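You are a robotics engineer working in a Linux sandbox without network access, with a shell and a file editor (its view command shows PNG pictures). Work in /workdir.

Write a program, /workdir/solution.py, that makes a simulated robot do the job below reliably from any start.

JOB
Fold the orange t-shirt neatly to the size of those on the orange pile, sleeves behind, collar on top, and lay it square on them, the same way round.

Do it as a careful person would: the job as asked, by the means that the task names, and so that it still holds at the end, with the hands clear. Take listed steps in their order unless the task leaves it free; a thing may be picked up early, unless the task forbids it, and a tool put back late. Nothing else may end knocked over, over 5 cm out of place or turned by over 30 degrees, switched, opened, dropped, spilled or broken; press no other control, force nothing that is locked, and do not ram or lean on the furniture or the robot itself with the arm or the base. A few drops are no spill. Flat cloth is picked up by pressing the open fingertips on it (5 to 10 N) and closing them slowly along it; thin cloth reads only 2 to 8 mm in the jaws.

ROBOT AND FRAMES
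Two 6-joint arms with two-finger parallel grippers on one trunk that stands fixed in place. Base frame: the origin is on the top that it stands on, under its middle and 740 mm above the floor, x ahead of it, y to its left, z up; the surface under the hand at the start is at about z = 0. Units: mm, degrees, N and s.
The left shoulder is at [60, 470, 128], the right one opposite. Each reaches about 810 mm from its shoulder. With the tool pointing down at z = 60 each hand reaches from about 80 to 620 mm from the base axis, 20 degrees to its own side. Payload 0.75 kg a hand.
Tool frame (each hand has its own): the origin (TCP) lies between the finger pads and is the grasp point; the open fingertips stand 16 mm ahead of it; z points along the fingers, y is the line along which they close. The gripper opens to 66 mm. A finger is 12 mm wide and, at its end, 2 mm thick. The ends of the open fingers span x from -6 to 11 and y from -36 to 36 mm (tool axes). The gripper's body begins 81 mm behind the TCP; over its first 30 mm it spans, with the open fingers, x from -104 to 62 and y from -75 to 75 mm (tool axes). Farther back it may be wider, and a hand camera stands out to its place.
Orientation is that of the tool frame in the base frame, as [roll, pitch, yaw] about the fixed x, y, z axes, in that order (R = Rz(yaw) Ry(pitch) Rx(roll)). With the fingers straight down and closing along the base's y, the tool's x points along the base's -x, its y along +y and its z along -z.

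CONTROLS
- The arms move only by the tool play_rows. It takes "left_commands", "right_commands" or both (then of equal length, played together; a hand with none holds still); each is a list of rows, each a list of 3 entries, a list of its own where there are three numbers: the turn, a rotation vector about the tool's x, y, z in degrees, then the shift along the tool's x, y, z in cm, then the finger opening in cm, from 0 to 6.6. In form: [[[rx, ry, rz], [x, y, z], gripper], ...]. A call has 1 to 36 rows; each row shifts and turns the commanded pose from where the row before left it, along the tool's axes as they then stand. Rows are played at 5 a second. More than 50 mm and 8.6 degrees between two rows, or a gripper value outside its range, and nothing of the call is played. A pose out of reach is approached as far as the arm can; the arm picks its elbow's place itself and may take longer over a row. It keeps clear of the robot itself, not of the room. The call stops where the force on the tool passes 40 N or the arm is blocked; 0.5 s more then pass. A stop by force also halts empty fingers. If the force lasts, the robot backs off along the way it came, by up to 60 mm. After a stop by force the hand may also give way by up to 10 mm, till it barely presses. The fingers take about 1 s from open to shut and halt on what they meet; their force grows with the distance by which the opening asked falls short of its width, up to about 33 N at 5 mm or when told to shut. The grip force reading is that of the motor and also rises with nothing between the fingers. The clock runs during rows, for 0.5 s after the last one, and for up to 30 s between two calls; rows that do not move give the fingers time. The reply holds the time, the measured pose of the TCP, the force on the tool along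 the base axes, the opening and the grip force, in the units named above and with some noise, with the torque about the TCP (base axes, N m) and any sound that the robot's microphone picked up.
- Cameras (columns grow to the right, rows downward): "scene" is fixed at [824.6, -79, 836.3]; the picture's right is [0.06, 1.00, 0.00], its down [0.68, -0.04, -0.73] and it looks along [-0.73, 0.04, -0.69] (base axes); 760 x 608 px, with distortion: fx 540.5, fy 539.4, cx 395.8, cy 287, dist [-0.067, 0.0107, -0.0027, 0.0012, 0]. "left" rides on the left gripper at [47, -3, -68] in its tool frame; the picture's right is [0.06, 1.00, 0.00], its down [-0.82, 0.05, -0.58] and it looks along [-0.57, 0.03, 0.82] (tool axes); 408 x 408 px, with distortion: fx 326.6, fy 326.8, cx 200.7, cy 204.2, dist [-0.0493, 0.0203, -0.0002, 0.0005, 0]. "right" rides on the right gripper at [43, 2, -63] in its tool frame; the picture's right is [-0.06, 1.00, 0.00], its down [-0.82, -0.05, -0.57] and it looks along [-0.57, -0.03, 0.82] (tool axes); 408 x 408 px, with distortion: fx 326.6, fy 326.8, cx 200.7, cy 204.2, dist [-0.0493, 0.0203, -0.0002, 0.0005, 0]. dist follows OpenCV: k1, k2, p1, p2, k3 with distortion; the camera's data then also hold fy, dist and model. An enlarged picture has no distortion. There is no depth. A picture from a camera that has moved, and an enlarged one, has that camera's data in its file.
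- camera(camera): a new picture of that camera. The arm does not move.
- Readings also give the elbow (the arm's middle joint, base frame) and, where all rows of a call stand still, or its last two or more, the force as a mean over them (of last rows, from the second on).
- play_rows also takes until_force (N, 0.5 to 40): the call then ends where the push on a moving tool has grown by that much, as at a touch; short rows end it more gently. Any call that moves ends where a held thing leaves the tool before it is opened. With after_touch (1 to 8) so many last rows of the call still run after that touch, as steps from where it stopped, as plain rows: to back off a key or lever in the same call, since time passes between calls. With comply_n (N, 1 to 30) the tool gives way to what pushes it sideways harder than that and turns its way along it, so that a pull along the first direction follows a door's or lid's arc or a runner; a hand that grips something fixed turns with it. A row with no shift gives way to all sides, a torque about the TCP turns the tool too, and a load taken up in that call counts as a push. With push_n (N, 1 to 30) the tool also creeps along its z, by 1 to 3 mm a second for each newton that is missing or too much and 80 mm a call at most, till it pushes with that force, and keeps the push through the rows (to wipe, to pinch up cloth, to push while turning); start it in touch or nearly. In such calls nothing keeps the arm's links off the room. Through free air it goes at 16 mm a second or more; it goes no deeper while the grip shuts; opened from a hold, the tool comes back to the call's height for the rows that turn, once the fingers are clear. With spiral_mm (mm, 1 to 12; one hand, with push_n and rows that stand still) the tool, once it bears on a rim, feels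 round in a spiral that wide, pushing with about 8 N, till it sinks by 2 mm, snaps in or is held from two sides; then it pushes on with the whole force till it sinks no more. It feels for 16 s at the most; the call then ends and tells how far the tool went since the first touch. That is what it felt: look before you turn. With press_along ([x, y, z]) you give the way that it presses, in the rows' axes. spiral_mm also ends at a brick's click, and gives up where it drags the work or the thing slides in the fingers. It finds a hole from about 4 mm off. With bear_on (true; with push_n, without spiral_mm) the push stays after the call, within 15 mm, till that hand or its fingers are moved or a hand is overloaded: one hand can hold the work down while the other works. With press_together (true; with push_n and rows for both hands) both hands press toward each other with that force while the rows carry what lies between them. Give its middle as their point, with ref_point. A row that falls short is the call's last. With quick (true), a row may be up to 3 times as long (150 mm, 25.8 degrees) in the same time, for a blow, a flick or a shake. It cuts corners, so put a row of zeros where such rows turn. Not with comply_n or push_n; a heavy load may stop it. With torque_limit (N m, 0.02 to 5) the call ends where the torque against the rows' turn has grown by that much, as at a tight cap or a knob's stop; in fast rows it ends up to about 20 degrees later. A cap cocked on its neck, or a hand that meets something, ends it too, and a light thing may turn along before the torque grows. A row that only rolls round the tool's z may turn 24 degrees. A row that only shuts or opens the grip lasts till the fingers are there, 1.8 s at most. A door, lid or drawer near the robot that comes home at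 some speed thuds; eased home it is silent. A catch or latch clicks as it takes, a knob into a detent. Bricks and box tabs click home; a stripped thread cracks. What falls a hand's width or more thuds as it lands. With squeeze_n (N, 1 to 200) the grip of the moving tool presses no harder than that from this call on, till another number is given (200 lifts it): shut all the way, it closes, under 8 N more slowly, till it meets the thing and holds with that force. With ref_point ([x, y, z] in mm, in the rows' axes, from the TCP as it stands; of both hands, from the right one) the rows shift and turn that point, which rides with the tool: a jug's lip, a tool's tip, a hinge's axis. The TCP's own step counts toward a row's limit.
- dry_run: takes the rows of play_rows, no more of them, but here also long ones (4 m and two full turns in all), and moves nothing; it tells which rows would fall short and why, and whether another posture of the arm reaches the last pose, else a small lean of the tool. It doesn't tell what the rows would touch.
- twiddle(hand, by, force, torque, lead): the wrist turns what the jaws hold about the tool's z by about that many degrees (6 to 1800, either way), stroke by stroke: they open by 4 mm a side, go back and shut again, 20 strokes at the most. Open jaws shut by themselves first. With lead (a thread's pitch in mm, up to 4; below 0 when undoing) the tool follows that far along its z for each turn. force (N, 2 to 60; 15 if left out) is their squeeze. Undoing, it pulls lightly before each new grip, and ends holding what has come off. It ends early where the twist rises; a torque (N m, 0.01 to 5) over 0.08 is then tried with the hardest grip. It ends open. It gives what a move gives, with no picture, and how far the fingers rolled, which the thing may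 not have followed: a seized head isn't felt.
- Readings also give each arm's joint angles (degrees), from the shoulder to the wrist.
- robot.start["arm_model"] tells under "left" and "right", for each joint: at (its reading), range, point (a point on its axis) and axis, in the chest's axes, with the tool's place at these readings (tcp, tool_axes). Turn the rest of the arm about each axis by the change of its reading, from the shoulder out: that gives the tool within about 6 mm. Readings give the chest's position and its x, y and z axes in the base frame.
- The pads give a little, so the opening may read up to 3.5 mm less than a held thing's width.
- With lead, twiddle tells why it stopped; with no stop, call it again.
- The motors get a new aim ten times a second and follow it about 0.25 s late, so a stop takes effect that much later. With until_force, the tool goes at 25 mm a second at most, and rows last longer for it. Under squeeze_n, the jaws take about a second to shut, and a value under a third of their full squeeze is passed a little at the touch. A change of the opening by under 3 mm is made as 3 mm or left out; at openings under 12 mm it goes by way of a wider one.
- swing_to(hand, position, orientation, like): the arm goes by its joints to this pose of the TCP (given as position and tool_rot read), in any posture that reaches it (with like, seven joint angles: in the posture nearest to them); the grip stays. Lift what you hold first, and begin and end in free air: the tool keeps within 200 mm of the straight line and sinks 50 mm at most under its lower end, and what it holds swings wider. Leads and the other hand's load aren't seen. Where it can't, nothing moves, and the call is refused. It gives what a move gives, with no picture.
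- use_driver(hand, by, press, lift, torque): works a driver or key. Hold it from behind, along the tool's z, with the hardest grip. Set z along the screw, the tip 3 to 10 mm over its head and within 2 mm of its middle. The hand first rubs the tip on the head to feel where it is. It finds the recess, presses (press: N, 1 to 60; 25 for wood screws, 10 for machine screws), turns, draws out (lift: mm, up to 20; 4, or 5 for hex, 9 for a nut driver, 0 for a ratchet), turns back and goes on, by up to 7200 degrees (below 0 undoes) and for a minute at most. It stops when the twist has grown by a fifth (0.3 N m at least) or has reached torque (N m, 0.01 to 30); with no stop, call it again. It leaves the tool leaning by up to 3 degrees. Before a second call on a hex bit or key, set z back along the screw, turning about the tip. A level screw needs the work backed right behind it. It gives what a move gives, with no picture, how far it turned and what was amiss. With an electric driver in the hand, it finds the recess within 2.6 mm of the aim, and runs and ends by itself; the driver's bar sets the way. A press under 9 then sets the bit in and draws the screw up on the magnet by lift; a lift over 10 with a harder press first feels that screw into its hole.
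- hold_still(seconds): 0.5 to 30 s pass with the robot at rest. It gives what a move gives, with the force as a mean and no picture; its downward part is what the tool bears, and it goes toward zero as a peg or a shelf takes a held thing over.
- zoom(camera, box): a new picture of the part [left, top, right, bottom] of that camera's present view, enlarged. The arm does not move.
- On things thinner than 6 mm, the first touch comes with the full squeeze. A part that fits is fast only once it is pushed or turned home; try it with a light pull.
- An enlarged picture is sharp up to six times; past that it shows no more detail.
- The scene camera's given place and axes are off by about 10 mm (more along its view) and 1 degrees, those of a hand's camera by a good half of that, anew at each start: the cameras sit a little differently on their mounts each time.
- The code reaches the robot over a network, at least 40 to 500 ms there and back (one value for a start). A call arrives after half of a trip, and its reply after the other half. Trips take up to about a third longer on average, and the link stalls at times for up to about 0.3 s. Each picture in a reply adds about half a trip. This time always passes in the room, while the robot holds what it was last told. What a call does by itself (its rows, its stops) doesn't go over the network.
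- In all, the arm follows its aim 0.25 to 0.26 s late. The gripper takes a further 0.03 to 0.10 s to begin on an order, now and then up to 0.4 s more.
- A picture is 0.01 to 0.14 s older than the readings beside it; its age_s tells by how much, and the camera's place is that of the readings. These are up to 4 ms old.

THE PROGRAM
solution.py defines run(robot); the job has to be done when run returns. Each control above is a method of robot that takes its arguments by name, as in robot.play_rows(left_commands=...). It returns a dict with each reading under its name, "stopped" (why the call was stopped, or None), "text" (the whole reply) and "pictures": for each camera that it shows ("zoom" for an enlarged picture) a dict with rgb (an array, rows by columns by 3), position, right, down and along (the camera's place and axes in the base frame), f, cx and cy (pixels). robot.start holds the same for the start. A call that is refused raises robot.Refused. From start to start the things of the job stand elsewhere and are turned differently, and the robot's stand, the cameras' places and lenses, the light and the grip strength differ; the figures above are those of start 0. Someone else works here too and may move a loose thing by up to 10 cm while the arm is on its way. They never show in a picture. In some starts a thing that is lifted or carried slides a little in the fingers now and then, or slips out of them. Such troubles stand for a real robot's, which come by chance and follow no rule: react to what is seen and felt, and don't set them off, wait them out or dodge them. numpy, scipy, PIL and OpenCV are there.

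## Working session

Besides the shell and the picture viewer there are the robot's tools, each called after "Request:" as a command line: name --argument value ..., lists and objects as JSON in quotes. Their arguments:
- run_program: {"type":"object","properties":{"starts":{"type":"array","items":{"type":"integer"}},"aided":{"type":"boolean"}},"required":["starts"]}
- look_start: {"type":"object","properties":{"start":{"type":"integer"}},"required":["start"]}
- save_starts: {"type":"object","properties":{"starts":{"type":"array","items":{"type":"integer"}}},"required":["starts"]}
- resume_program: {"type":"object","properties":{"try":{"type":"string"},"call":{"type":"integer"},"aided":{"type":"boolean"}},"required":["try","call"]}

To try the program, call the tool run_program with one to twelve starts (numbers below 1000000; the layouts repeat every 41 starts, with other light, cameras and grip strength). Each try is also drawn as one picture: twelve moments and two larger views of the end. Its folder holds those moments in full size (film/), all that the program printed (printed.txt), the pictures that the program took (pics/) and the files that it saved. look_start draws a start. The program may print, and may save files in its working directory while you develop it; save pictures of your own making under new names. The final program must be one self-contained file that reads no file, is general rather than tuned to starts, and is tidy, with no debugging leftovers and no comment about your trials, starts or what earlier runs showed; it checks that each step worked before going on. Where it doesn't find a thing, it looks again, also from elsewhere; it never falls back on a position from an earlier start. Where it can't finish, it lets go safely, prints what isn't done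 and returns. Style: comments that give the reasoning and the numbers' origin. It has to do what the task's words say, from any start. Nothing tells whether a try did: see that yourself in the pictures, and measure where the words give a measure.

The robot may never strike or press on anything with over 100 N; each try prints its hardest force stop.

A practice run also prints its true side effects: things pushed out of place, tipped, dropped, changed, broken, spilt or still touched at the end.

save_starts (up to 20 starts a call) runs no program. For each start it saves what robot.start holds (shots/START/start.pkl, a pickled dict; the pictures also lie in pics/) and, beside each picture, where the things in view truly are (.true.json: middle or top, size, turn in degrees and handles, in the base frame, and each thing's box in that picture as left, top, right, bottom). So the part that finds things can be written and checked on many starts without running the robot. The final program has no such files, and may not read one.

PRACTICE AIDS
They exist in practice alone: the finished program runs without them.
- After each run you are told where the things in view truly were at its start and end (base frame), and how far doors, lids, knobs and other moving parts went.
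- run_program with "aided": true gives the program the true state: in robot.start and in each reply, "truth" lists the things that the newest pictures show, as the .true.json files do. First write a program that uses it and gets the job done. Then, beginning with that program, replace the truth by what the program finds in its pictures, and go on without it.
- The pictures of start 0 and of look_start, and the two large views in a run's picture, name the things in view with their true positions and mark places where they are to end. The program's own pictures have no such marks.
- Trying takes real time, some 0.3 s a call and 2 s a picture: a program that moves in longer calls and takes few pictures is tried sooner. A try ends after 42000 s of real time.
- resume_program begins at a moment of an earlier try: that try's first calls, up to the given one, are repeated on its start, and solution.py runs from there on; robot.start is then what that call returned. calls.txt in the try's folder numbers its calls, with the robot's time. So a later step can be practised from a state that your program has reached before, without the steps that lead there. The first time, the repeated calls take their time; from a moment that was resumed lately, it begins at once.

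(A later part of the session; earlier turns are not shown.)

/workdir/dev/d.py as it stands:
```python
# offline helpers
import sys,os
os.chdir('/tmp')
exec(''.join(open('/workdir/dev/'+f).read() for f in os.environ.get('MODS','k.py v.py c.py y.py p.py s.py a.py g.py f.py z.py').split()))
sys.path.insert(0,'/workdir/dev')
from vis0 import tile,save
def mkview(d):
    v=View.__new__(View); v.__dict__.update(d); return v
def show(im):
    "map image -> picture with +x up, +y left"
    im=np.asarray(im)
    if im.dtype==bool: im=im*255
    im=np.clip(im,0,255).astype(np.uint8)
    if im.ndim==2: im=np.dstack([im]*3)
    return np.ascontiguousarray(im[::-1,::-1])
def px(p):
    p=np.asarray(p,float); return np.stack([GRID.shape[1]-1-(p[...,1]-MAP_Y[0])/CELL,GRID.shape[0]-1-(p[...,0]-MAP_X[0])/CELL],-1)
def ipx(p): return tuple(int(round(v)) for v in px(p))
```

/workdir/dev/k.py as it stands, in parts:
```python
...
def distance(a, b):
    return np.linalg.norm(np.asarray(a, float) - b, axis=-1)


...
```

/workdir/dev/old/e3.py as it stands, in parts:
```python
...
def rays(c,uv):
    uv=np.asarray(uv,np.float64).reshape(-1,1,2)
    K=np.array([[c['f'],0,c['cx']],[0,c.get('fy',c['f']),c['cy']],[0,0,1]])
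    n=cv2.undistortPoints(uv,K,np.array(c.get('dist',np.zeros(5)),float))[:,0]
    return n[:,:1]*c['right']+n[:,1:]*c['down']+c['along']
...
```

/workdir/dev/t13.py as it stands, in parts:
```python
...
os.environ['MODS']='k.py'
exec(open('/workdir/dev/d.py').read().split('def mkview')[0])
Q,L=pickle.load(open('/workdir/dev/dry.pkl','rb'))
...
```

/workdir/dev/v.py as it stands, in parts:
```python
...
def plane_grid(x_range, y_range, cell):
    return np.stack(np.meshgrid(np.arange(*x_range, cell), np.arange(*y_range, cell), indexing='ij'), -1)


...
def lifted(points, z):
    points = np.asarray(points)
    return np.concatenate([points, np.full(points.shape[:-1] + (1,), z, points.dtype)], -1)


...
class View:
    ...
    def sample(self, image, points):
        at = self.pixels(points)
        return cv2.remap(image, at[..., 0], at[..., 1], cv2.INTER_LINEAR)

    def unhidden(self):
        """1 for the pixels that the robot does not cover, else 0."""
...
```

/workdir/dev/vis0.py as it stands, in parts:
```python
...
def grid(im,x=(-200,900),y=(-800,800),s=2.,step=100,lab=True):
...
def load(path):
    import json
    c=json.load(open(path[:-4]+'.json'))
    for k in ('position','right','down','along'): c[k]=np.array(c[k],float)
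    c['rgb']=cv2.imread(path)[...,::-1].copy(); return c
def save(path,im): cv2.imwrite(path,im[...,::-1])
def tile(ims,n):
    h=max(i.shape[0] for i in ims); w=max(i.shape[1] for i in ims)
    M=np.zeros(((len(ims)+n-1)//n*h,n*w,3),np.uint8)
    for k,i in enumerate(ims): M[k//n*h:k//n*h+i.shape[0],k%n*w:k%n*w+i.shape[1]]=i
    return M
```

```bash
cd /workdir/dev; grep "NOTE\|LOOK\|folded\|pinched\|BLOCK" ../runs/030_start11/log.txt | sed 's/np.float64//g; s/array//g' | cut -c1-220; OMP_NUM_THREADS=1 python big.py 1.2 260 4 013_start11:1 030_start11:1,2,3
```

```text
NOTE [337.1 -20.9] 1.2143519472203679
pinched [('right', ([158. , 125.7,   5. ]), ([156.4, 127.7,  -0. ]), 2.3), ('left', ([419. , 164.2,   8.8]), ([420.6, 171.3,   0. ]), 3.5)]
LOOK 1 side 2 t 395.5 [([327.0, -48.0, 7.0], 38.0, 0.68)]
NOTE [319.5 -13.6] 2.519739599584326 [[(74.0), (79.0), (77.0), (79.0), (76.0)], [(157.0), (158.0), (160.0), (195.0), (172.0)]]
pinched [('left', ([ 146.1, -172.5,    8.3]), ([ 148.9, -173.8,   -0. ]), 4.1), ('right', ([ 413.4, -192.2,    7.1]), ([ 415.3, -199.1,   -0. ]), 3.2)]
LOOK 2 side 2 t 436.1 [([325.0, -27.0, 9.0], 41.0, 0.46)]
NOTE [313.9 -10.1] -1.9150216303354088 [[(55.0), (64.0), (69.0), (74.0), (80.0)], [(96.0), (89.0), (91.0), (87.0), (87.0)]]
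pinched [('left', ([507.4,  45.9,   9.5]), ([508.6,  50.9,   0. ]), 3.2), ('right', ([494.1, -76.8,  11. ]), ([498.1, -84.9,   0. ]), 7.0)]
LOOK 3 side 1 t 476.2 [([193.0, -18.0, 18.0], 45.0, 0.24)]
  folded 162 x 224 sticks 12 square 0.87 [177.9 -16.9] 179.75838020111337
```

View /tmp/a.png

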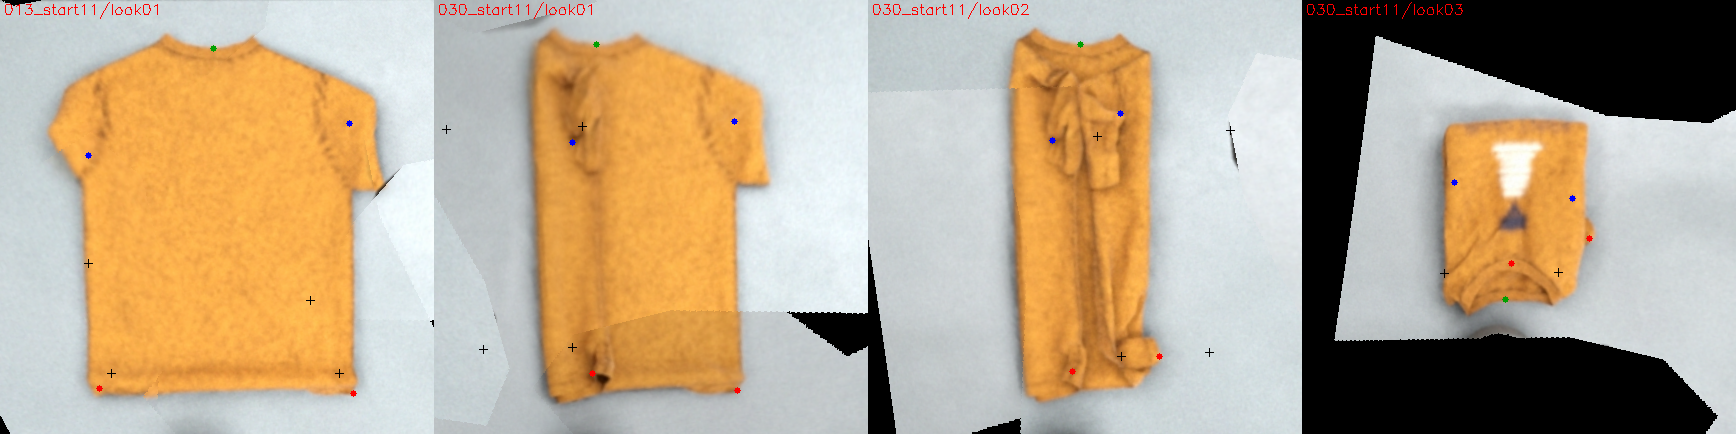

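```bash
cd /workdir/dev; cat > /tmp/wall.py <<'EOF'
exec(open('/workdir/dev/d.py').read())
import vis0
ims=[]
for d in sys.argv[1:]:
    D=pickle.load(open(f'/workdir/runs/{d}/views.pkl','rb'))
    vs=D if isinstance(D,list) else D['views']
    vs=[mkview(v) if isinstance(v,dict) else v for v in vs]
    P=lifted(plane_grid((600,1800),(200,1100),4.),-740.); acc=0;W=1e-9
    for v in vs:
        if v.camera=='scene': continue
        hit=v.position+(P-v.position)*(v.position[2]/(v.position[2]+740))
        w=(v.sample(v.unhidden().astype(np.float32),P)>0.99)*(hit[...,0]>600)*(1000/distance(P,v.position))**20
        acc=acc+w[...,None]*v.sample(v.rgb,P); W=W+w
    im=vis0.grid(show(acc/W[...,None]),(600,1800),(200,1100),4.,100); cv2.putText(im,d,(40,290),0,.5,(255,0,0),2); ims.append(im)
save('/tmp/a.png',tile(ims,6))
EOF
OMP_NUM_THREADS=1 python /tmp/wall.py 018_start{10,14,15,16,20,23,24,28,29,31,5} 2>&1 | tail -3
```

```text
(no output)
```

View /tmp/a.png

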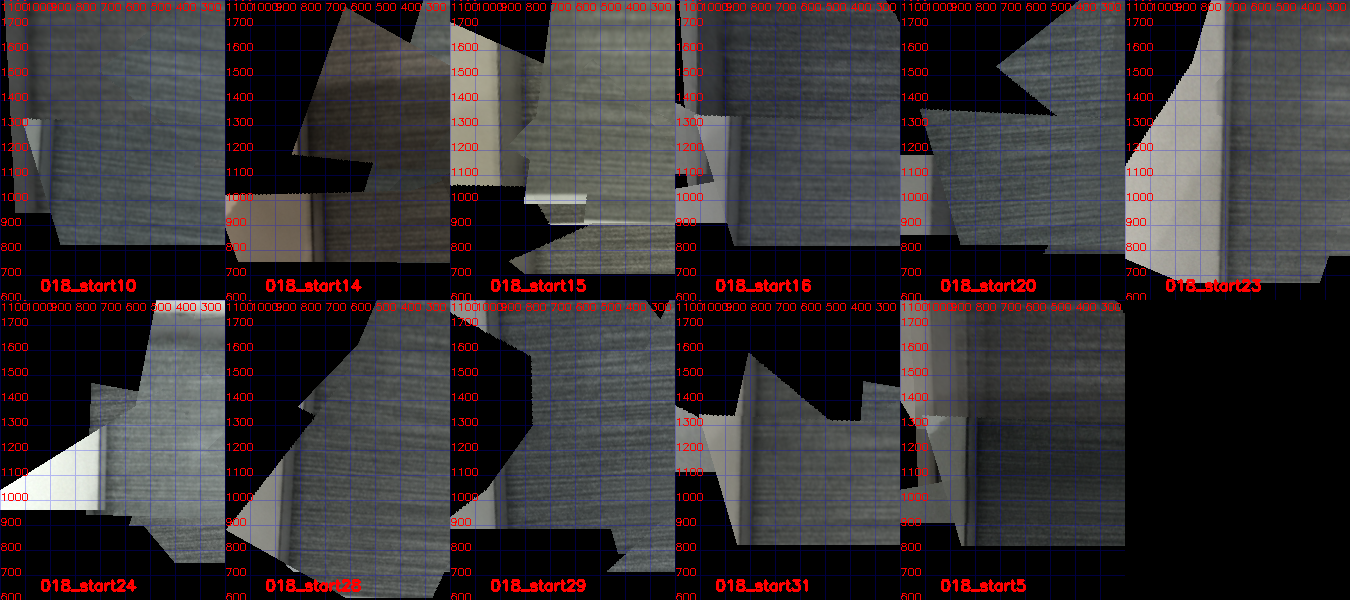

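```bash
cd /workdir; ls -la dev; wc -l dev/*.py; cat dev/build.sh 2>/dev/null || cat build.sh
```

```text
total 1908
drwxr-xr-x 3 agent agent    4096 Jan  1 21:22 .
drwxr-xr-x 8 agent agent    4096 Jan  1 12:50 ..
-rw-r--r-- 1 agent agent    9697 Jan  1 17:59 a.py
-rwxr-xr-x 1 agent agent     476 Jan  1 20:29 after.sh
-rw-r--r-- 1 agent agent    1676 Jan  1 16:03 big.py
-rw-r--r-- 1 agent agent     815 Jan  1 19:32 brief.py
-rwxr-xr-x 1 agent agent     177 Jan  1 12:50 build.sh
-rw-r--r-- 1 agent agent    4189 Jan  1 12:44 c.py
-rw-r--r-- 1 agent agent     762 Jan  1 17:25 d.py
-rw-r--r-- 1 agent agent 1539570 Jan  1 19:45 dry.pkl
-rw-r--r-- 1 agent agent     273 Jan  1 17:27 e10.py
-rw-r--r-- 1 agent agent    1300 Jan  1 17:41 e11.py
-rw-r--r-- 1 agent agent     779 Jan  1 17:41 e11lib.py
-rw-r--r-- 1 agent agent    1794 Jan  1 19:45 e12.py
-rw-r--r-- 1 agent agent    1608 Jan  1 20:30 e12lib.py
-rw-r--r-- 1 agent agent    1544 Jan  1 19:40 e13.py
-rw-r--r-- 1 agent agent    1650 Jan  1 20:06 e14.py
-rw-r--r-- 1 agent agent    1651 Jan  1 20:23 e15.py
-rw-r--r-- 1 agent agent    2019 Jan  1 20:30 e16.py
-rw-r--r-- 1 agent agent    1791 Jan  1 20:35 e17.py
-rw-r--r-- 1 agent agent    1330 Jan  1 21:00 e18.py
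-rw-r--r-- 1 agent agent    1413 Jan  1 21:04 e19.py
-rw-r--r-- 1 agent agent    1939 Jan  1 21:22 e20.py
-rw-r--r-- 1 agent agent    4492 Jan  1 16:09 e8.py
-rw-r--r-- 1 agent agent    2516 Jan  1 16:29 e8lib.py
-rw-r--r-- 1 agent agent    2716 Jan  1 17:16 e9.py
-rw-r--r-- 1 agent agent    4198 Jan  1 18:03 f.py
-rw-r--r-- 1 agent agent    1181 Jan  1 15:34 fake.py
-rw-r--r-- 1 agent agent     762 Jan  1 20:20 fin.py
-rw-r--r-- 1 agent agent    1468 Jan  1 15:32 fits.py
-rw-r--r-- 1 agent agent    9671 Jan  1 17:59 g.py
-rw-r--r-- 1 agent agent   13639 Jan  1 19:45 k.py
-rw-r--r-- 1 agent agent   87750 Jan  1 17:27 lay.pkl
-rw-r--r-- 1 agent agent     701 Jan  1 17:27 lay.py
-rw-r--r-- 1 agent agent    1229 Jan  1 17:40 layouts.py
-rw-r--r-- 1 agent agent    5379 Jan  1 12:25 lib0.py
-rw-r--r-- 1 agent agent    1708 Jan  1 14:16 looks.py
-rw-r--r-- 1 agent agent   17981 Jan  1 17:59 m.py
drwxr-xr-x 2 agent agent    4096 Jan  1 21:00 old
-rw-r--r-- 1 agent agent    4346 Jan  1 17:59 p.py
-rw-r--r-- 1 agent agent     474 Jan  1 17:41 peeks.py
-rw-r--r-- 1 agent agent    1156 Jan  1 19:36 r.py
-rwxr-xr-x 1 agent agent     532 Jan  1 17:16 res.sh
-rw-r--r-- 1 agent agent    5235 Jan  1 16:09 s.py
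-rw-r--r-- 1 agent agent     658 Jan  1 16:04 sc.py
-rw-r--r-- 1 agent agent    1525 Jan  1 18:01 t10.py
-rw-r--r-- 1 agent agent     166 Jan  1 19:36 t11.py
-rw-r--r-- 1 agent agent    1134 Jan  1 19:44 t12.py
-rw-r--r-- 1 agent agent    1444 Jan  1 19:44 t13.py
-rw-r--r-- 1 agent agent     670 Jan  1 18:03 t7.py
-rw-r--r-- 1 agent agent    1721 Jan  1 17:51 t8.py
-rw-r--r-- 1 agent agent     256 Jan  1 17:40 t9.py
-rw-r--r-- 1 agent agent    3233 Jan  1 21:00 u.py
-rw-r--r-- 1 agent agent    8844 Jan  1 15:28 v.py
-rw-r--r-- 1 agent agent    1887 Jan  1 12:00 vis0.py
-rw-r--r-- 1 agent agent    3007 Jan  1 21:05 w.py
-rw-r--r-- 1 agent agent    5212 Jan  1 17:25 y.py
-rw-r--r-- 1 agent agent   15588 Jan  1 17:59 z.py
   214 dev/a.py
    28 dev/big.py
    12 dev/brief.py
    82 dev/c.py
    18 dev/d.py
     8 dev/e10.py
    26 dev/e11.py
    16 dev/e11lib.py
    45 dev/e12.py
    42 dev/e12lib.py
    35 dev/e13.py
    33 dev/e14.py
    34 dev/e15.py
    48 dev/e16.py
    34 dev/e17.py
    30 dev/e18.py
    36 dev/e19.py
    42 dev/e20.py
    95 dev/e8.py
    61 dev/e8lib.py
    59 dev/e9.py
    88 dev/f.py
    21 dev/fake.py
    13 dev/fin.py
    23 dev/fits.py
   173 dev/g.py
   283 dev/k.py
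    17 dev/lay.py
     8 dev/layouts.py
    96 dev/lib0.py
    28 dev/looks.py
   373 dev/m.py
   103 dev/p.py
     8 dev/peeks.py
    23 dev/r.py
   110 dev/s.py
    11 dev/sc.py
    25 dev/t10.py
     3 dev/t11.py
    22 dev/t12.py
    23 dev/t13.py
    12 dev/t7.py
    22 dev/t8.py
     4 dev/t9.py
    57 dev/u.py
   198 dev/v.py
    35 dev/vis0.py
    60 dev/w.py
   109 dev/y.py
   290 dev/z.py
  3236 total
#!/bin/bash
# usage: build.sh files...   (concatenates into solution.py)
cd /workdir/dev; cat "$@" > ../solution.py; python -m py_compile ../solution.py && wc -l ../solution.py
```

```bash
cd /workdir/dev; cat k.py v.py
```

```text
from contextlib import suppress
from functools import partial

import cv2
import numpy as np
from scipy import ndimage
from scipy.optimize import least_squares, minimize
from scipy.spatial.transform import Rotation
import pickle, time  #D
_log = open('log.txt', 'a')  #D
np.set_printoptions(precision=1, suppress=True, linewidth=200)  #D
def log(*a): print(*a, file=_log, flush=True)  #D
def dump(name, x): pickle.dump(x, open(name + '.pkl', 'wb'))  #D

# ---------------------------------------------------------------------------
# The arms
# ---------------------------------------------------------------------------

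HANDS = ('left', 'right')
SIDE = {'left': 1, 'right': -1}
SHOULDER = {hand: np.array([60.0, 470.0 * SIDE[hand], 128.0]) for hand in HANDS}
# Link lengths, the upper arm's kink and the joint ranges, as in arm_model.
UPPER_ARM, FOREARM, HAND, KINK = 305.9, 300.0, 199.7, 11.2
# The ranges are cut by the 5 degrees that a reading may be off. The elbow stays bent and
# the wrist on one side of straight, so that the arm never passes a singular posture.
JOINT_MIN = np.array([-170.0, -99.0, 24.0, -160.0, 14.0, -169.0])
JOINT_MAX = np.array([170.0, 67.0, 172.0, 160.0, 121.0, 169.0])
FINGERTIP = np.array([2.5, 0.0, 16.0])  # middle of the fingers' ends, tool frame
FULLY_OPEN = 66.0
# Balls (x, y, z, radius; tool frame) round the finger rail, the motor, the camera,
# the wrist, the fingers and their tips.
HAND_BALLS = np.array([[0, 55, -100, 28], [0, -55, -100, 28], [-72, 0, -100, 36], [42, 0, -82, 28],
                       [0, 0, -120, 42], [0, 0, -195, 45], [0, 0, -40, 30], [0, 0, 4, 24]], float)
ARM_BALL = 36.0
BALL_RADII = np.r_[HAND_BALLS[:, 3], np.full(5, ARM_BALL)]
POLE_RADIUS = 28.0        # the trunk, a pole on the base axis
POLE_FOOT_RADIUS = 50.0
POLE_HEAD = (540.0, 95.0)  # above this height its head stands out this far
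ARM_FOOT_RADIUS = 120.0
ROOM_HALF_WIDTH = 535.0   # a wall may stand just beyond either arm's foot
# From and to which y the room is known to be free; it grows where the pile lies farther out.
FREE_Y = np.array([-ROOM_HALF_WIDTH, ROOM_HALF_WIDTH])
ROW_MM, ROW_DEGREES = 48.0, 8.3  # just under what play_rows allows for a row


def turn(axis, degrees):
    """Rotation matrices about the x (0), y (1) or z (2) axis."""
    angle = np.radians(np.asarray(degrees, float))
    i, j = (axis + 1) % 3, (axis + 2) % 3
    matrix = np.zeros(angle.shape + (3, 3))
    matrix[..., axis, axis] = 1
    matrix[..., i, i] = matrix[..., j, j] = np.cos(angle)
    matrix[..., j, i] = np.sin(angle)
    matrix[..., i, j] = -np.sin(angle)
    return matrix


def unit(vector):
    return vector / np.linalg.norm(vector, axis=-1, keepdims=True)


def heading(vector):
    return np.degrees(np.arctan2(vector[1], vector[0]))


def toward(degrees):
    return np.array([np.cos(np.radians(degrees)), np.sin(np.radians(degrees))])


def left_of(vector):
    return np.array([-vector[1], vector[0]])


def wrap(degrees):
    return (degrees + 180) % 360 - 180


def distance(a, b):
    return np.linalg.norm(np.asarray(a, float) - b, axis=-1)


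def forward(hand, q):
    """Elbow, wrist, TCP and tool axes for joint angles q (..., 6)."""
    waist = turn(2, q[..., 0])
    elbow = SHOULDER[hand] + UPPER_ARM * (waist @ turn(1, q[..., 1] + KINK))[..., 2]
    forearm = waist @ turn(1, q[..., 1] + q[..., 2])
    wrist = elbow + FOREARM * forearm[..., 2]
    axes = forearm @ turn(2, q[..., 3]) @ turn(1, q[..., 4]) @ turn(2, q[..., 5])
    return elbow, wrist, wrist + HAND * axes[..., 2], axes


def inverse(hand, tcp, axes):
    """Joint angles for tool poses; out of reach they show a straight elbow."""
    wrist = tcp - HAND * axes[..., 2] - SHOULDER[hand]
    span = np.clip(np.linalg.norm(wrist, axis=-1), 20, UPPER_ARM + FOREARM - 1e-6)
    waist = np.degrees(np.arctan2(wrist[..., 1], wrist[..., 0]))
    upper = np.degrees(np.arctan2(np.hypot(wrist[..., 0], wrist[..., 1]), wrist[..., 2])
                       - np.arccos((UPPER_ARM**2 + span**2 - FOREARM**2) / (2 * UPPER_ARM * span)))
    bend = np.degrees(np.arccos((span**2 - UPPER_ARM**2 - FOREARM**2) / (2 * UPPER_ARM * FOREARM)))
    rest = np.swapaxes(turn(2, waist) @ turn(1, upper + bend), -1, -2) @ axes
    wrist_angles = np.degrees([np.arctan2(rest[..., 1, 2], rest[..., 0, 2]),
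                               np.arccos(np.clip(rest[..., 2, 2], -1, 1)),
                               np.arctan2(rest[..., 2, 1], -rest[..., 2, 0])])
    return np.stack([waist, upper - KINK, bend + KINK, *wrist_angles], -1)


def fingertip(hand, q):
    _, _, tcp, axes = forward(hand, q)
    return tcp + axes @ FINGERTIP


def balls(hand, q):
    """Centres (..., ball, 3) of the balls that stand for the hand and the forearm."""
    elbow, wrist, tcp, axes = forward(hand, q)
    on_hand = tcp[..., None, :] + HAND_BALLS[:, :3] @ np.swapaxes(axes, -1, -2)
    on_arm = elbow[..., None, :] + np.linspace(0, 0.8, 5)[:, None] * (wrist - elbow)[..., None, :]
    return np.concatenate([on_hand, on_arm], -2)


def allowed(hand, q, leeway=0.0):
    """Within the joint ranges and clear of the pole, the arm's foot, the table and the walls."""
    centres = balls(hand, q)
    x, y, z = np.moveaxis(centres, -1, 0)
    # By height, how far from the pole's axis and from its own the robot keeps an arm, as dry_run tells.
    pole = np.where(z + BALL_RADII > POLE_HEAD[0], POLE_HEAD[1] + 12, np.interp(z, [40, 100, 220], [72, 56, 42]))
    foot = np.interp(z, [200, 260], [125, 90])
    off_foot = np.hypot(x - SHOULDER[hand][0], y - SHOULDER[hand][1]) > foot + BALL_RADII - leeway
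    return (((q >= JOINT_MIN) & (q <= JOINT_MAX)).all(-1)
            & (np.hypot(x, y) > pole + BALL_RADII - leeway / 2).all(-1)
            & ((y - BALL_RADII > FREE_Y[0] - leeway) & (y + BALL_RADII < FREE_Y[1] + leeway)).all(-1)
            & off_foot[..., :len(HAND_BALLS)].all(-1)
            & (z > BALL_RADII + 6)[..., :len(HAND_BALLS) - 2].all(-1))


def apart(q_left, q_right):
    """Whether the two arms stay clear of each other."""
    gaps = distance(balls('left', q_left)[..., :, None, :], balls('right', q_right)[..., None, :, :])
    return (gaps > BALL_RADII[:, None] + BALL_RADII + 12).all((-1, -2))


def tool_axes(yaw, lean=0.0, tilt=0.0):
    """Fingers down, closing across the heading yaw; lean swings them toward that heading
    (the fingertips stay level), tilt to its left."""
    return turn(2, yaw) @ turn(0, tilt) @ turn(1, -np.asarray(lean, float)) @ np.diag([-1.0, 1.0, -1.0])


def posture(hand, tip, yaw, level=False, lean=0.0, tilt=0.0):
    """Joint angles that put the fingertips at tip, as near to the given lean and tilt as the
    arm allows, or None. With level, the tilt is kept exactly."""
    axes = tool_axes(yaw, lean, tilt)
    q = inverse(hand, tip - axes @ FINGERTIP, axes)
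    if q[2] > 42 and allowed(hand, q):
        return q
    leans, tilts = np.meshgrid(np.arange(-55.0, 56, 5) if level else np.arange(-80.0, 81, 5),
                               [0.0] if level else np.arange(-70.0, 71, 7))
    leans, tilts = leans.ravel(), tilts.ravel()
    axes = tool_axes(yaw, leans, tilt + tilts)
    q = inverse(hand, tip - axes @ FINGERTIP, axes)
    # A nearly straight elbow follows poorly, so some lean is the smaller evil.
    cost = (leans - lean)**2 + 2 * tilts**2 + 2 * np.maximum(42 - q[:, 2], 0)**2
    within = np.nonzero(((q >= JOINT_MIN) & (q <= JOINT_MAX)).all(1))[0]
    good = within[allowed(hand, q[within])]
    return q[good[np.argmin(cost[good])]] if len(good) else None


def between(q_from, q_to, count=12):
    return q_from + np.linspace(0, 1, count + 1)[1:, None] * (q_to - q_from)


class Blocked(Exception):
    """A move was stopped or fell short."""


class Arms:
    """Moves the arms by true joint angles: the readings plus the offsets from calibration."""

    def __init__(self, robot):
        self.robot = robot
        self.reply = robot.start
        self.offset = {hand: np.zeros(6) for hand in HANDS}
        self.commanded = {hand: self.read_pose(hand) for hand in HANDS}
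        self.opening = {hand: min(FULLY_OPEN, robot.start[hand + '_width']) for hand in HANDS}
        self.holding = set()
        self.table_felt = {hand: 4.0 for hand in HANDS}  # the height at which the fingers met the table
        self.park = {hand: posture(hand, np.array([300.0, 420.0 * SIDE[hand], 270.0]), 0.0) for hand in HANDS}

    def read_pose(self, hand):
        return (np.array(self.reply[hand + '_position'], float),
                Rotation.from_euler('xyz', self.reply[hand + '_tool_rot'], degrees=True).as_matrix())

    def read_joints(self, hand):
        # The pose is read more finely than the joint angles are.
        return inverse(hand, *self.read_pose(hand))

    def joints(self, hand):
        return self.read_joints(hand) + self.offset[hand]

    def aim(self, hand):
        return inverse(hand, *self.commanded[hand]) + self.offset[hand]

    def tip(self, hand):
        return fingertip(hand, self.joints(hand))

    def width(self, hand):
        return self.reply[hand + '_width']

    def play(self, steps):
        """steps: a list of (aims, opening, pace). aims gives some hands joint angles, opening
        is in mm for these hands (None keeps it) and pace is the longest shift of a row."""
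        hands = [hand for hand in HANDS if any(hand in aims for aims, _, _ in steps)]
        now = {hand: self.aim(hand) for hand in hands}
        poses = {hand: [self.commanded[hand]] for hand in hands}
        openings = {hand: [] for hand in hands}
        for aims, opening, pace in steps:
            goal = {**now, **aims}
            count = 1
            while True:
                ahead = {hand: forward(hand, between(now[hand], goal[hand], count) - self.offset[hand])[2:] for hand in hands}
                excess = max(self._excess(*ahead[hand], *poses[hand][-1], min(pace, ROW_MM)) for hand in hands)
                if excess <= 1:
                    break
                if count > 200:
                    raise Blocked('the arm is not where its joints say')
                count = int(np.ceil(count * excess))
            for hand in hands:
                if opening is not None and hand in aims:
                    self.opening[hand] = opening
                poses[hand] += zip(*ahead[hand])
                openings[hand] += [self.opening[hand]] * count
            now = goal
        total = len(openings[hands[0]])
        for first in range(0, total, 36):
            last = min(first + 36, total)
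            rows = {hand + '_commands': [self._row(poses[hand][i], poses[hand][i + 1], openings[hand][i])
                                         for i in range(first, last)] for hand in hands}
            t0, c0 = time.time(), self.reply['clock']  #D
            self.reply = self.robot.play_rows(**rows)
            trouble = self.reply['stopped'] or next((key for key in self.reply if 'out of reach' in key), None)
            for hand in hands:
                self.commanded[hand] = self.read_pose(hand) if trouble else poses[hand][last]
            log('  play t=%.1f rows %d sim %.1f real %.0f' % (self.reply['clock'], last - first, self.reply['clock'] - c0, time.time() - t0), *['%s tip %s err %s F %s w %.1f/%.0f' % (h[0], self.tip(h), self.read_pose(h)[0] - poses[h][last][0], np.array(self.reply[h + '_force']), self.width(h), self.reply[h + '_finger_force']) for h in hands])  #D
            if trouble:
                log('TROUBLE', trouble, self.reply.get(trouble))  #D
                raise Blocked(trouble)

    @staticmethod
    def _excess(tcp, axes, tcp_before, axes_before, mm):
        """How many times as long as allowed the longest of the rows through these poses is."""
        shifts = distance(tcp, np.vstack([tcp_before, tcp[:-1]]))
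        turns = Rotation.from_matrix(np.swapaxes(np.vstack([axes_before[None], axes[:-1]]), 1, 2) @ axes).magnitude()
        return max(shifts.max() / mm, np.degrees(turns.max()) / ROW_DEGREES)

    @staticmethod
    def _row(before, after, opening):
        turned = Rotation.from_matrix(before[1].T @ after[1]).as_rotvec(degrees=True)
        shift = before[1].T @ (after[0] - before[0])
        return [turned.tolist(), (shift / 10).tolist(), float(opening) / 10]

    def route(self, hand, goal, floor=110.0):
        """Postures that lead the empty hand to goal, high over the table, or None."""
        start = self.aim(hand)
        others = self.aim('left' if hand == 'right' else 'right')
        lowest = min(floor, fingertip(hand, start)[2] - 8, fingertip(hand, goal)[2] - 8)
        raised = [np.r_[q[0], -12, 75, q[3:]] for q in (start, goal)]
        for stops in ([goal], [raised[1], goal], [*raised, goal], [self.park[hand], goal],
                      [raised[0], self.park[hand], raised[1], goal]):
            path = np.vstack([between(a, b) for a, b in zip([start] + stops, stops)])[1:]
            pair = (path, others) if hand == 'left' else (others, path)
            if allowed(hand, path, leeway=12).all() and apart(*pair).all() and fingertip(hand, path)[:, 2].min() > lowest:
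                return stops
        return None

    def travel(self, hand, goal, opening=FULLY_OPEN):
        stops = self.route(hand, goal)
        if stops is None:
            return False
        if len(stops) > 1 or np.abs(goal - self.aim(hand)).max() > 0.5 or opening != self.opening[hand]:
            self.play([({hand: q}, opening, ROW_MM) for q in stops])
        return True

    def go_park(self, hand):
        if hand not in self.holding and not self.travel(hand, self.park[hand]):
            self.play([({hand: self.park[hand]}, FULLY_OPEN, ROW_MM)])


# ---------------------------------------------------------------------------
# Pictures and the map of the table
# ---------------------------------------------------------------------------

CELL = 2.0                     # mm a map cell
MAP_X, MAP_Y = (-200.0, 780.0), (-720.0, 720.0)
CLOTH_Z = 3.0                  # height of cloth that lies flat
# What the left of the open fingers may hide in a hand's picture, in focal lengths from its middle.
FINGER_SHADOW = np.array([[-0.7, -0.19], [-0.35, -0.32], [-0.26, -0.2], [-0.26, 0.0], [-0.44, 0.7], [-0.7, 0.7]])


def plane_grid(x_range, y_range, cell):
    return np.stack(np.meshgrid(np.arange(*x_range, cell), np.arange(*y_range, cell), indexing='ij'), -1)


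GRID = plane_grid(MAP_X, MAP_Y, CELL).astype(np.float32)


def lifted(points, z):
    points = np.asarray(points)
    return np.concatenate([points, np.full(points.shape[:-1] + (1,), z, points.dtype)], -1)


def map_value(image, points):
    """A map's values at points of the table, interpolated."""
    cells = (np.asarray(points, float) - (MAP_X[0], MAP_Y[0])) / CELL
    return ndimage.map_coordinates(image, np.moveaxis(cells, -1, 0), order=1, mode='nearest', output=float)


def disc(mm):
    size = 2 * int(round(mm / CELL)) + 1
    return cv2.getStructuringElement(cv2.MORPH_ELLIPSE, (size, size))


def grown(mask, mm):
    change = cv2.dilate if mm > 0 else cv2.erode
    return change(mask.astype(np.uint8), disc(abs(mm))) > 0


def signed_distance(mask):
    """Distance in mm to the mask's outline, below 0 inside."""
    inside, outside = (cv2.distanceTransform(m.astype(np.uint8), cv2.DIST_L2, 5) for m in (mask, ~mask))
    return CELL * np.where(mask, 0.5 - inside, outside - 0.5)


def polygon_mask(corners):
    cells = (np.asarray(corners) - (MAP_X[0], MAP_Y[0])) / CELL
    mask = np.zeros(GRID.shape[:2], np.uint8)
    return cv2.fillPoly(mask, [np.round(16 * cells[:, ::-1]).astype(np.int32)], 1, shift=4) > 0


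def outline(mask):
    """The points of a mask's outline, in order."""
    contours, _ = cv2.findContours(mask.astype(np.uint8), cv2.RETR_EXTERNAL, cv2.CHAIN_APPROX_NONE)
    cells = max(contours, key=len)[:, 0]
    return GRID[cells[:, 1], cells[:, 0]].astype(float)


def area(mask):
    return float(mask.sum()) * CELL**2


def is_orange(rgb):
    """By the ratios of the colours, so that neither light nor shade matters. Overexposed, it turns yellow."""
    red, green, blue = np.moveaxis(cv2.GaussianBlur(rgb, (0, 0), 0.8).astype(np.float32), -1, 0)
    return (red - blue > 0.25 * (red + blue) + 5) & (green > 0.4 * red) & (green < np.where(red > 235, 256, 0.88 * red))


def behind_fingers(x, y):
    """Whether the open fingers may hide the direction (x, y, 1) of a hand's camera."""
    edge = np.interp(y, FINGER_SHADOW[1:5, 1], FINGER_SHADOW[1:5, 0])
    top = np.interp(-np.abs(x), FINGER_SHADOW[:2, 0], FINGER_SHADOW[:2, 1])
    return (-np.abs(x) < edge) & (y > top)


class View:
    """A picture with its camera's place, which calibration may correct."""

    def __init__(self, picture, camera, readings):
        self.rgb, self.camera, self.readings = picture['rgb'], camera, readings
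        self.focal = np.array([picture['f'], picture.get('fy', picture['f'])])
        self.middle = np.array([picture['cx'], picture['cy']])
        self.bend = np.array(picture.get('dist', np.zeros(5)), float)
        self.given_position = np.array(picture['position'], float)
        self.given_axes = np.array([picture['right'], picture['down'], picture['along']], float).T
        self.position, self.axes = self.given_position, self.given_axes
        self.joints = dict(readings)

    def corrected(self, errors):
        """The camera's place for its errors: six joint offsets, a turn and a shift on the mount."""
        slip = Rotation.from_rotvec(errors[6:9], degrees=True).as_matrix()
        if self.camera not in HANDS:
            return self.given_position + self.given_axes @ errors[9:], self.given_axes @ slip
        _, _, tcp, axes = forward(self.camera, self.readings[self.camera] + np.array([np.zeros(6), errors[:6]]))
        change = axes[1] @ axes[0].T
        position = tcp[1] + change @ (self.given_position + self.given_axes @ errors[9:] - tcp[0])
        return position, change @ self.given_axes @ slip

    def correct(self, errors):
        self.position, self.axes = self.corrected(errors[self.camera])
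        self.joints = {hand: self.readings[hand] + errors[hand][:6] for hand in HANDS}
        return self

    def pixels(self, points):
        """Where points of the room show; far off the picture for those that cannot show."""
        local = (points - self.position.astype(points.dtype)) @ self.axes.astype(points.dtype)
        depth = np.maximum(local[..., 2], 1)
        x, y = local[..., 0] / depth, local[..., 1] / depth
        k1, k2, p1, p2 = map(float, self.bend[:4])
        r2 = np.minimum(x * x + y * y, 4)
        scale = 1 + k1 * r2 + k2 * r2 * r2
        bent = np.stack([x * scale + 2 * p1 * x * y + p2 * (r2 + 2 * x * x),
                         y * scale + p1 * (r2 + 2 * y * y) + 2 * p2 * x * y], -1)
        return np.where((r2 < 1.5)[..., None], bent * self.focal + self.middle, -1e4).astype(np.float32)

    def sample(self, image, points):
        at = self.pixels(points)
        return cv2.remap(image, at[..., 0], at[..., 1], cv2.INTER_LINEAR)

    def unhidden(self):
        """1 for the pixels that the robot does not cover, else 0."""
        rows, columns = self.rgb.shape[:2]
        clear = np.zeros((rows, columns), np.uint8)
        clear[2:-2, 2:-2] = 1
        if self.camera in HANDS:
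            x, y = np.moveaxis((plane_grid((0, columns), (0, rows), 1) - self.middle) / self.focal, -1, 0)
            clear[behind_fingers(x, y).T] = 0
        parts = [([0, 0, z], POLE_RADIUS - 6) for z in range(90, 560, 12)]
        parts += [([0, 0, z], POLE_FOOT_RADIUS - 8) for z in (30, 60)] + [([0, 0, 620], POLE_HEAD[1])]
        for hand in HANDS:
            elbow = forward(hand, self.joints[hand])[0]
            parts += [(point, ARM_BALL) for point in between(SHOULDER[hand], elbow)]
            parts += [(SHOULDER[hand] - [0, 0, down], 70) for down in (0, 70)]
            if hand != self.camera:
                parts += zip(balls(hand, self.joints[hand]), BALL_RADII + 8)
                parts.append((fingertip(hand, self.joints[hand]), 42))
        for centre, radius in parts:
            centre = np.array(centre, float)
            depth = (centre - self.position) @ self.axes[:, 2]
            at = self.pixels(centre)
            if depth > radius and at[0] > -1e3:
                cv2.circle(clear, (int(at[0]), int(at[1])), int(self.focal[0] * radius / depth), 0, -1)
        return clear


class TableMap:
    """The views laid onto a level plane and averaged; steep and near views count most."""

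    def __init__(self, views=(), z=CLOTH_Z, pile=None):
        self.z, self.pile, self.views = z, pile, []
        self.weight = np.zeros(GRID.shape[:2], np.float32)
        self.sums = np.zeros(GRID.shape[:2] + (4,), np.float32)
        for view in views:
            self.add(view)

    def add(self, view):
        points = lifted(GRID, self.z)
        clear = view.unhidden()
        if self.pile is not None:
            box = view.pixels(self.pile.box(margin=3))
            if box.min() > -1e3:
                cv2.fillConvexPoly(clear, cv2.convexHull(box.astype(np.int32)), 0)
        reach = distance(points, view.position).astype(np.float32)
        weight = (view.sample(clear.astype(np.float32), points) > 0.99) * (
            (view.position[2] - self.z) / reach)**8 * (400 / reach)**2
        layers = np.dstack([view.rgb, is_orange(view.rgb)]).astype(np.float32)
        self.weight += weight
        self.sums += weight[..., None] * view.sample(layers, points)
        self.views.append(view)

    @property
    def known(self):
        return self.weight > 0.01

    @property
    def well_seen(self):
        """Seen from less than about 40 degrees off the vertical."""
        return self.weight > 0.06

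    @property
    def colour(self):
        return self.sums[..., :3] / np.maximum(self.weight, 1e-9)[..., None]

    @property
    def orange(self):
        return self.known & (self.sums[..., 3] > 0.5 * self.weight)

    def far_edge(self):
        """The x at which the light table top ends, at the dark floor or at a dark back rail."""
        grey = np.where(self.known & ~grown(self.orange, 25), self.colour.mean(-1), np.nan)
        grey = grey[:, np.abs(GRID[0, :, 1]) < 340]
        step = int(16 / CELL)
        ratios = grey[step:] / grey[:-step]
        seen = np.isfinite(ratios).sum(1)
        drops = ((ratios < 0.82).sum(1) > 0.5 * seen) & (seen > 30) & (GRID[step:, 0, 0] > 160)
        return float(GRID[step:, 0, 0][drops][0]) if drops.any() else None
```

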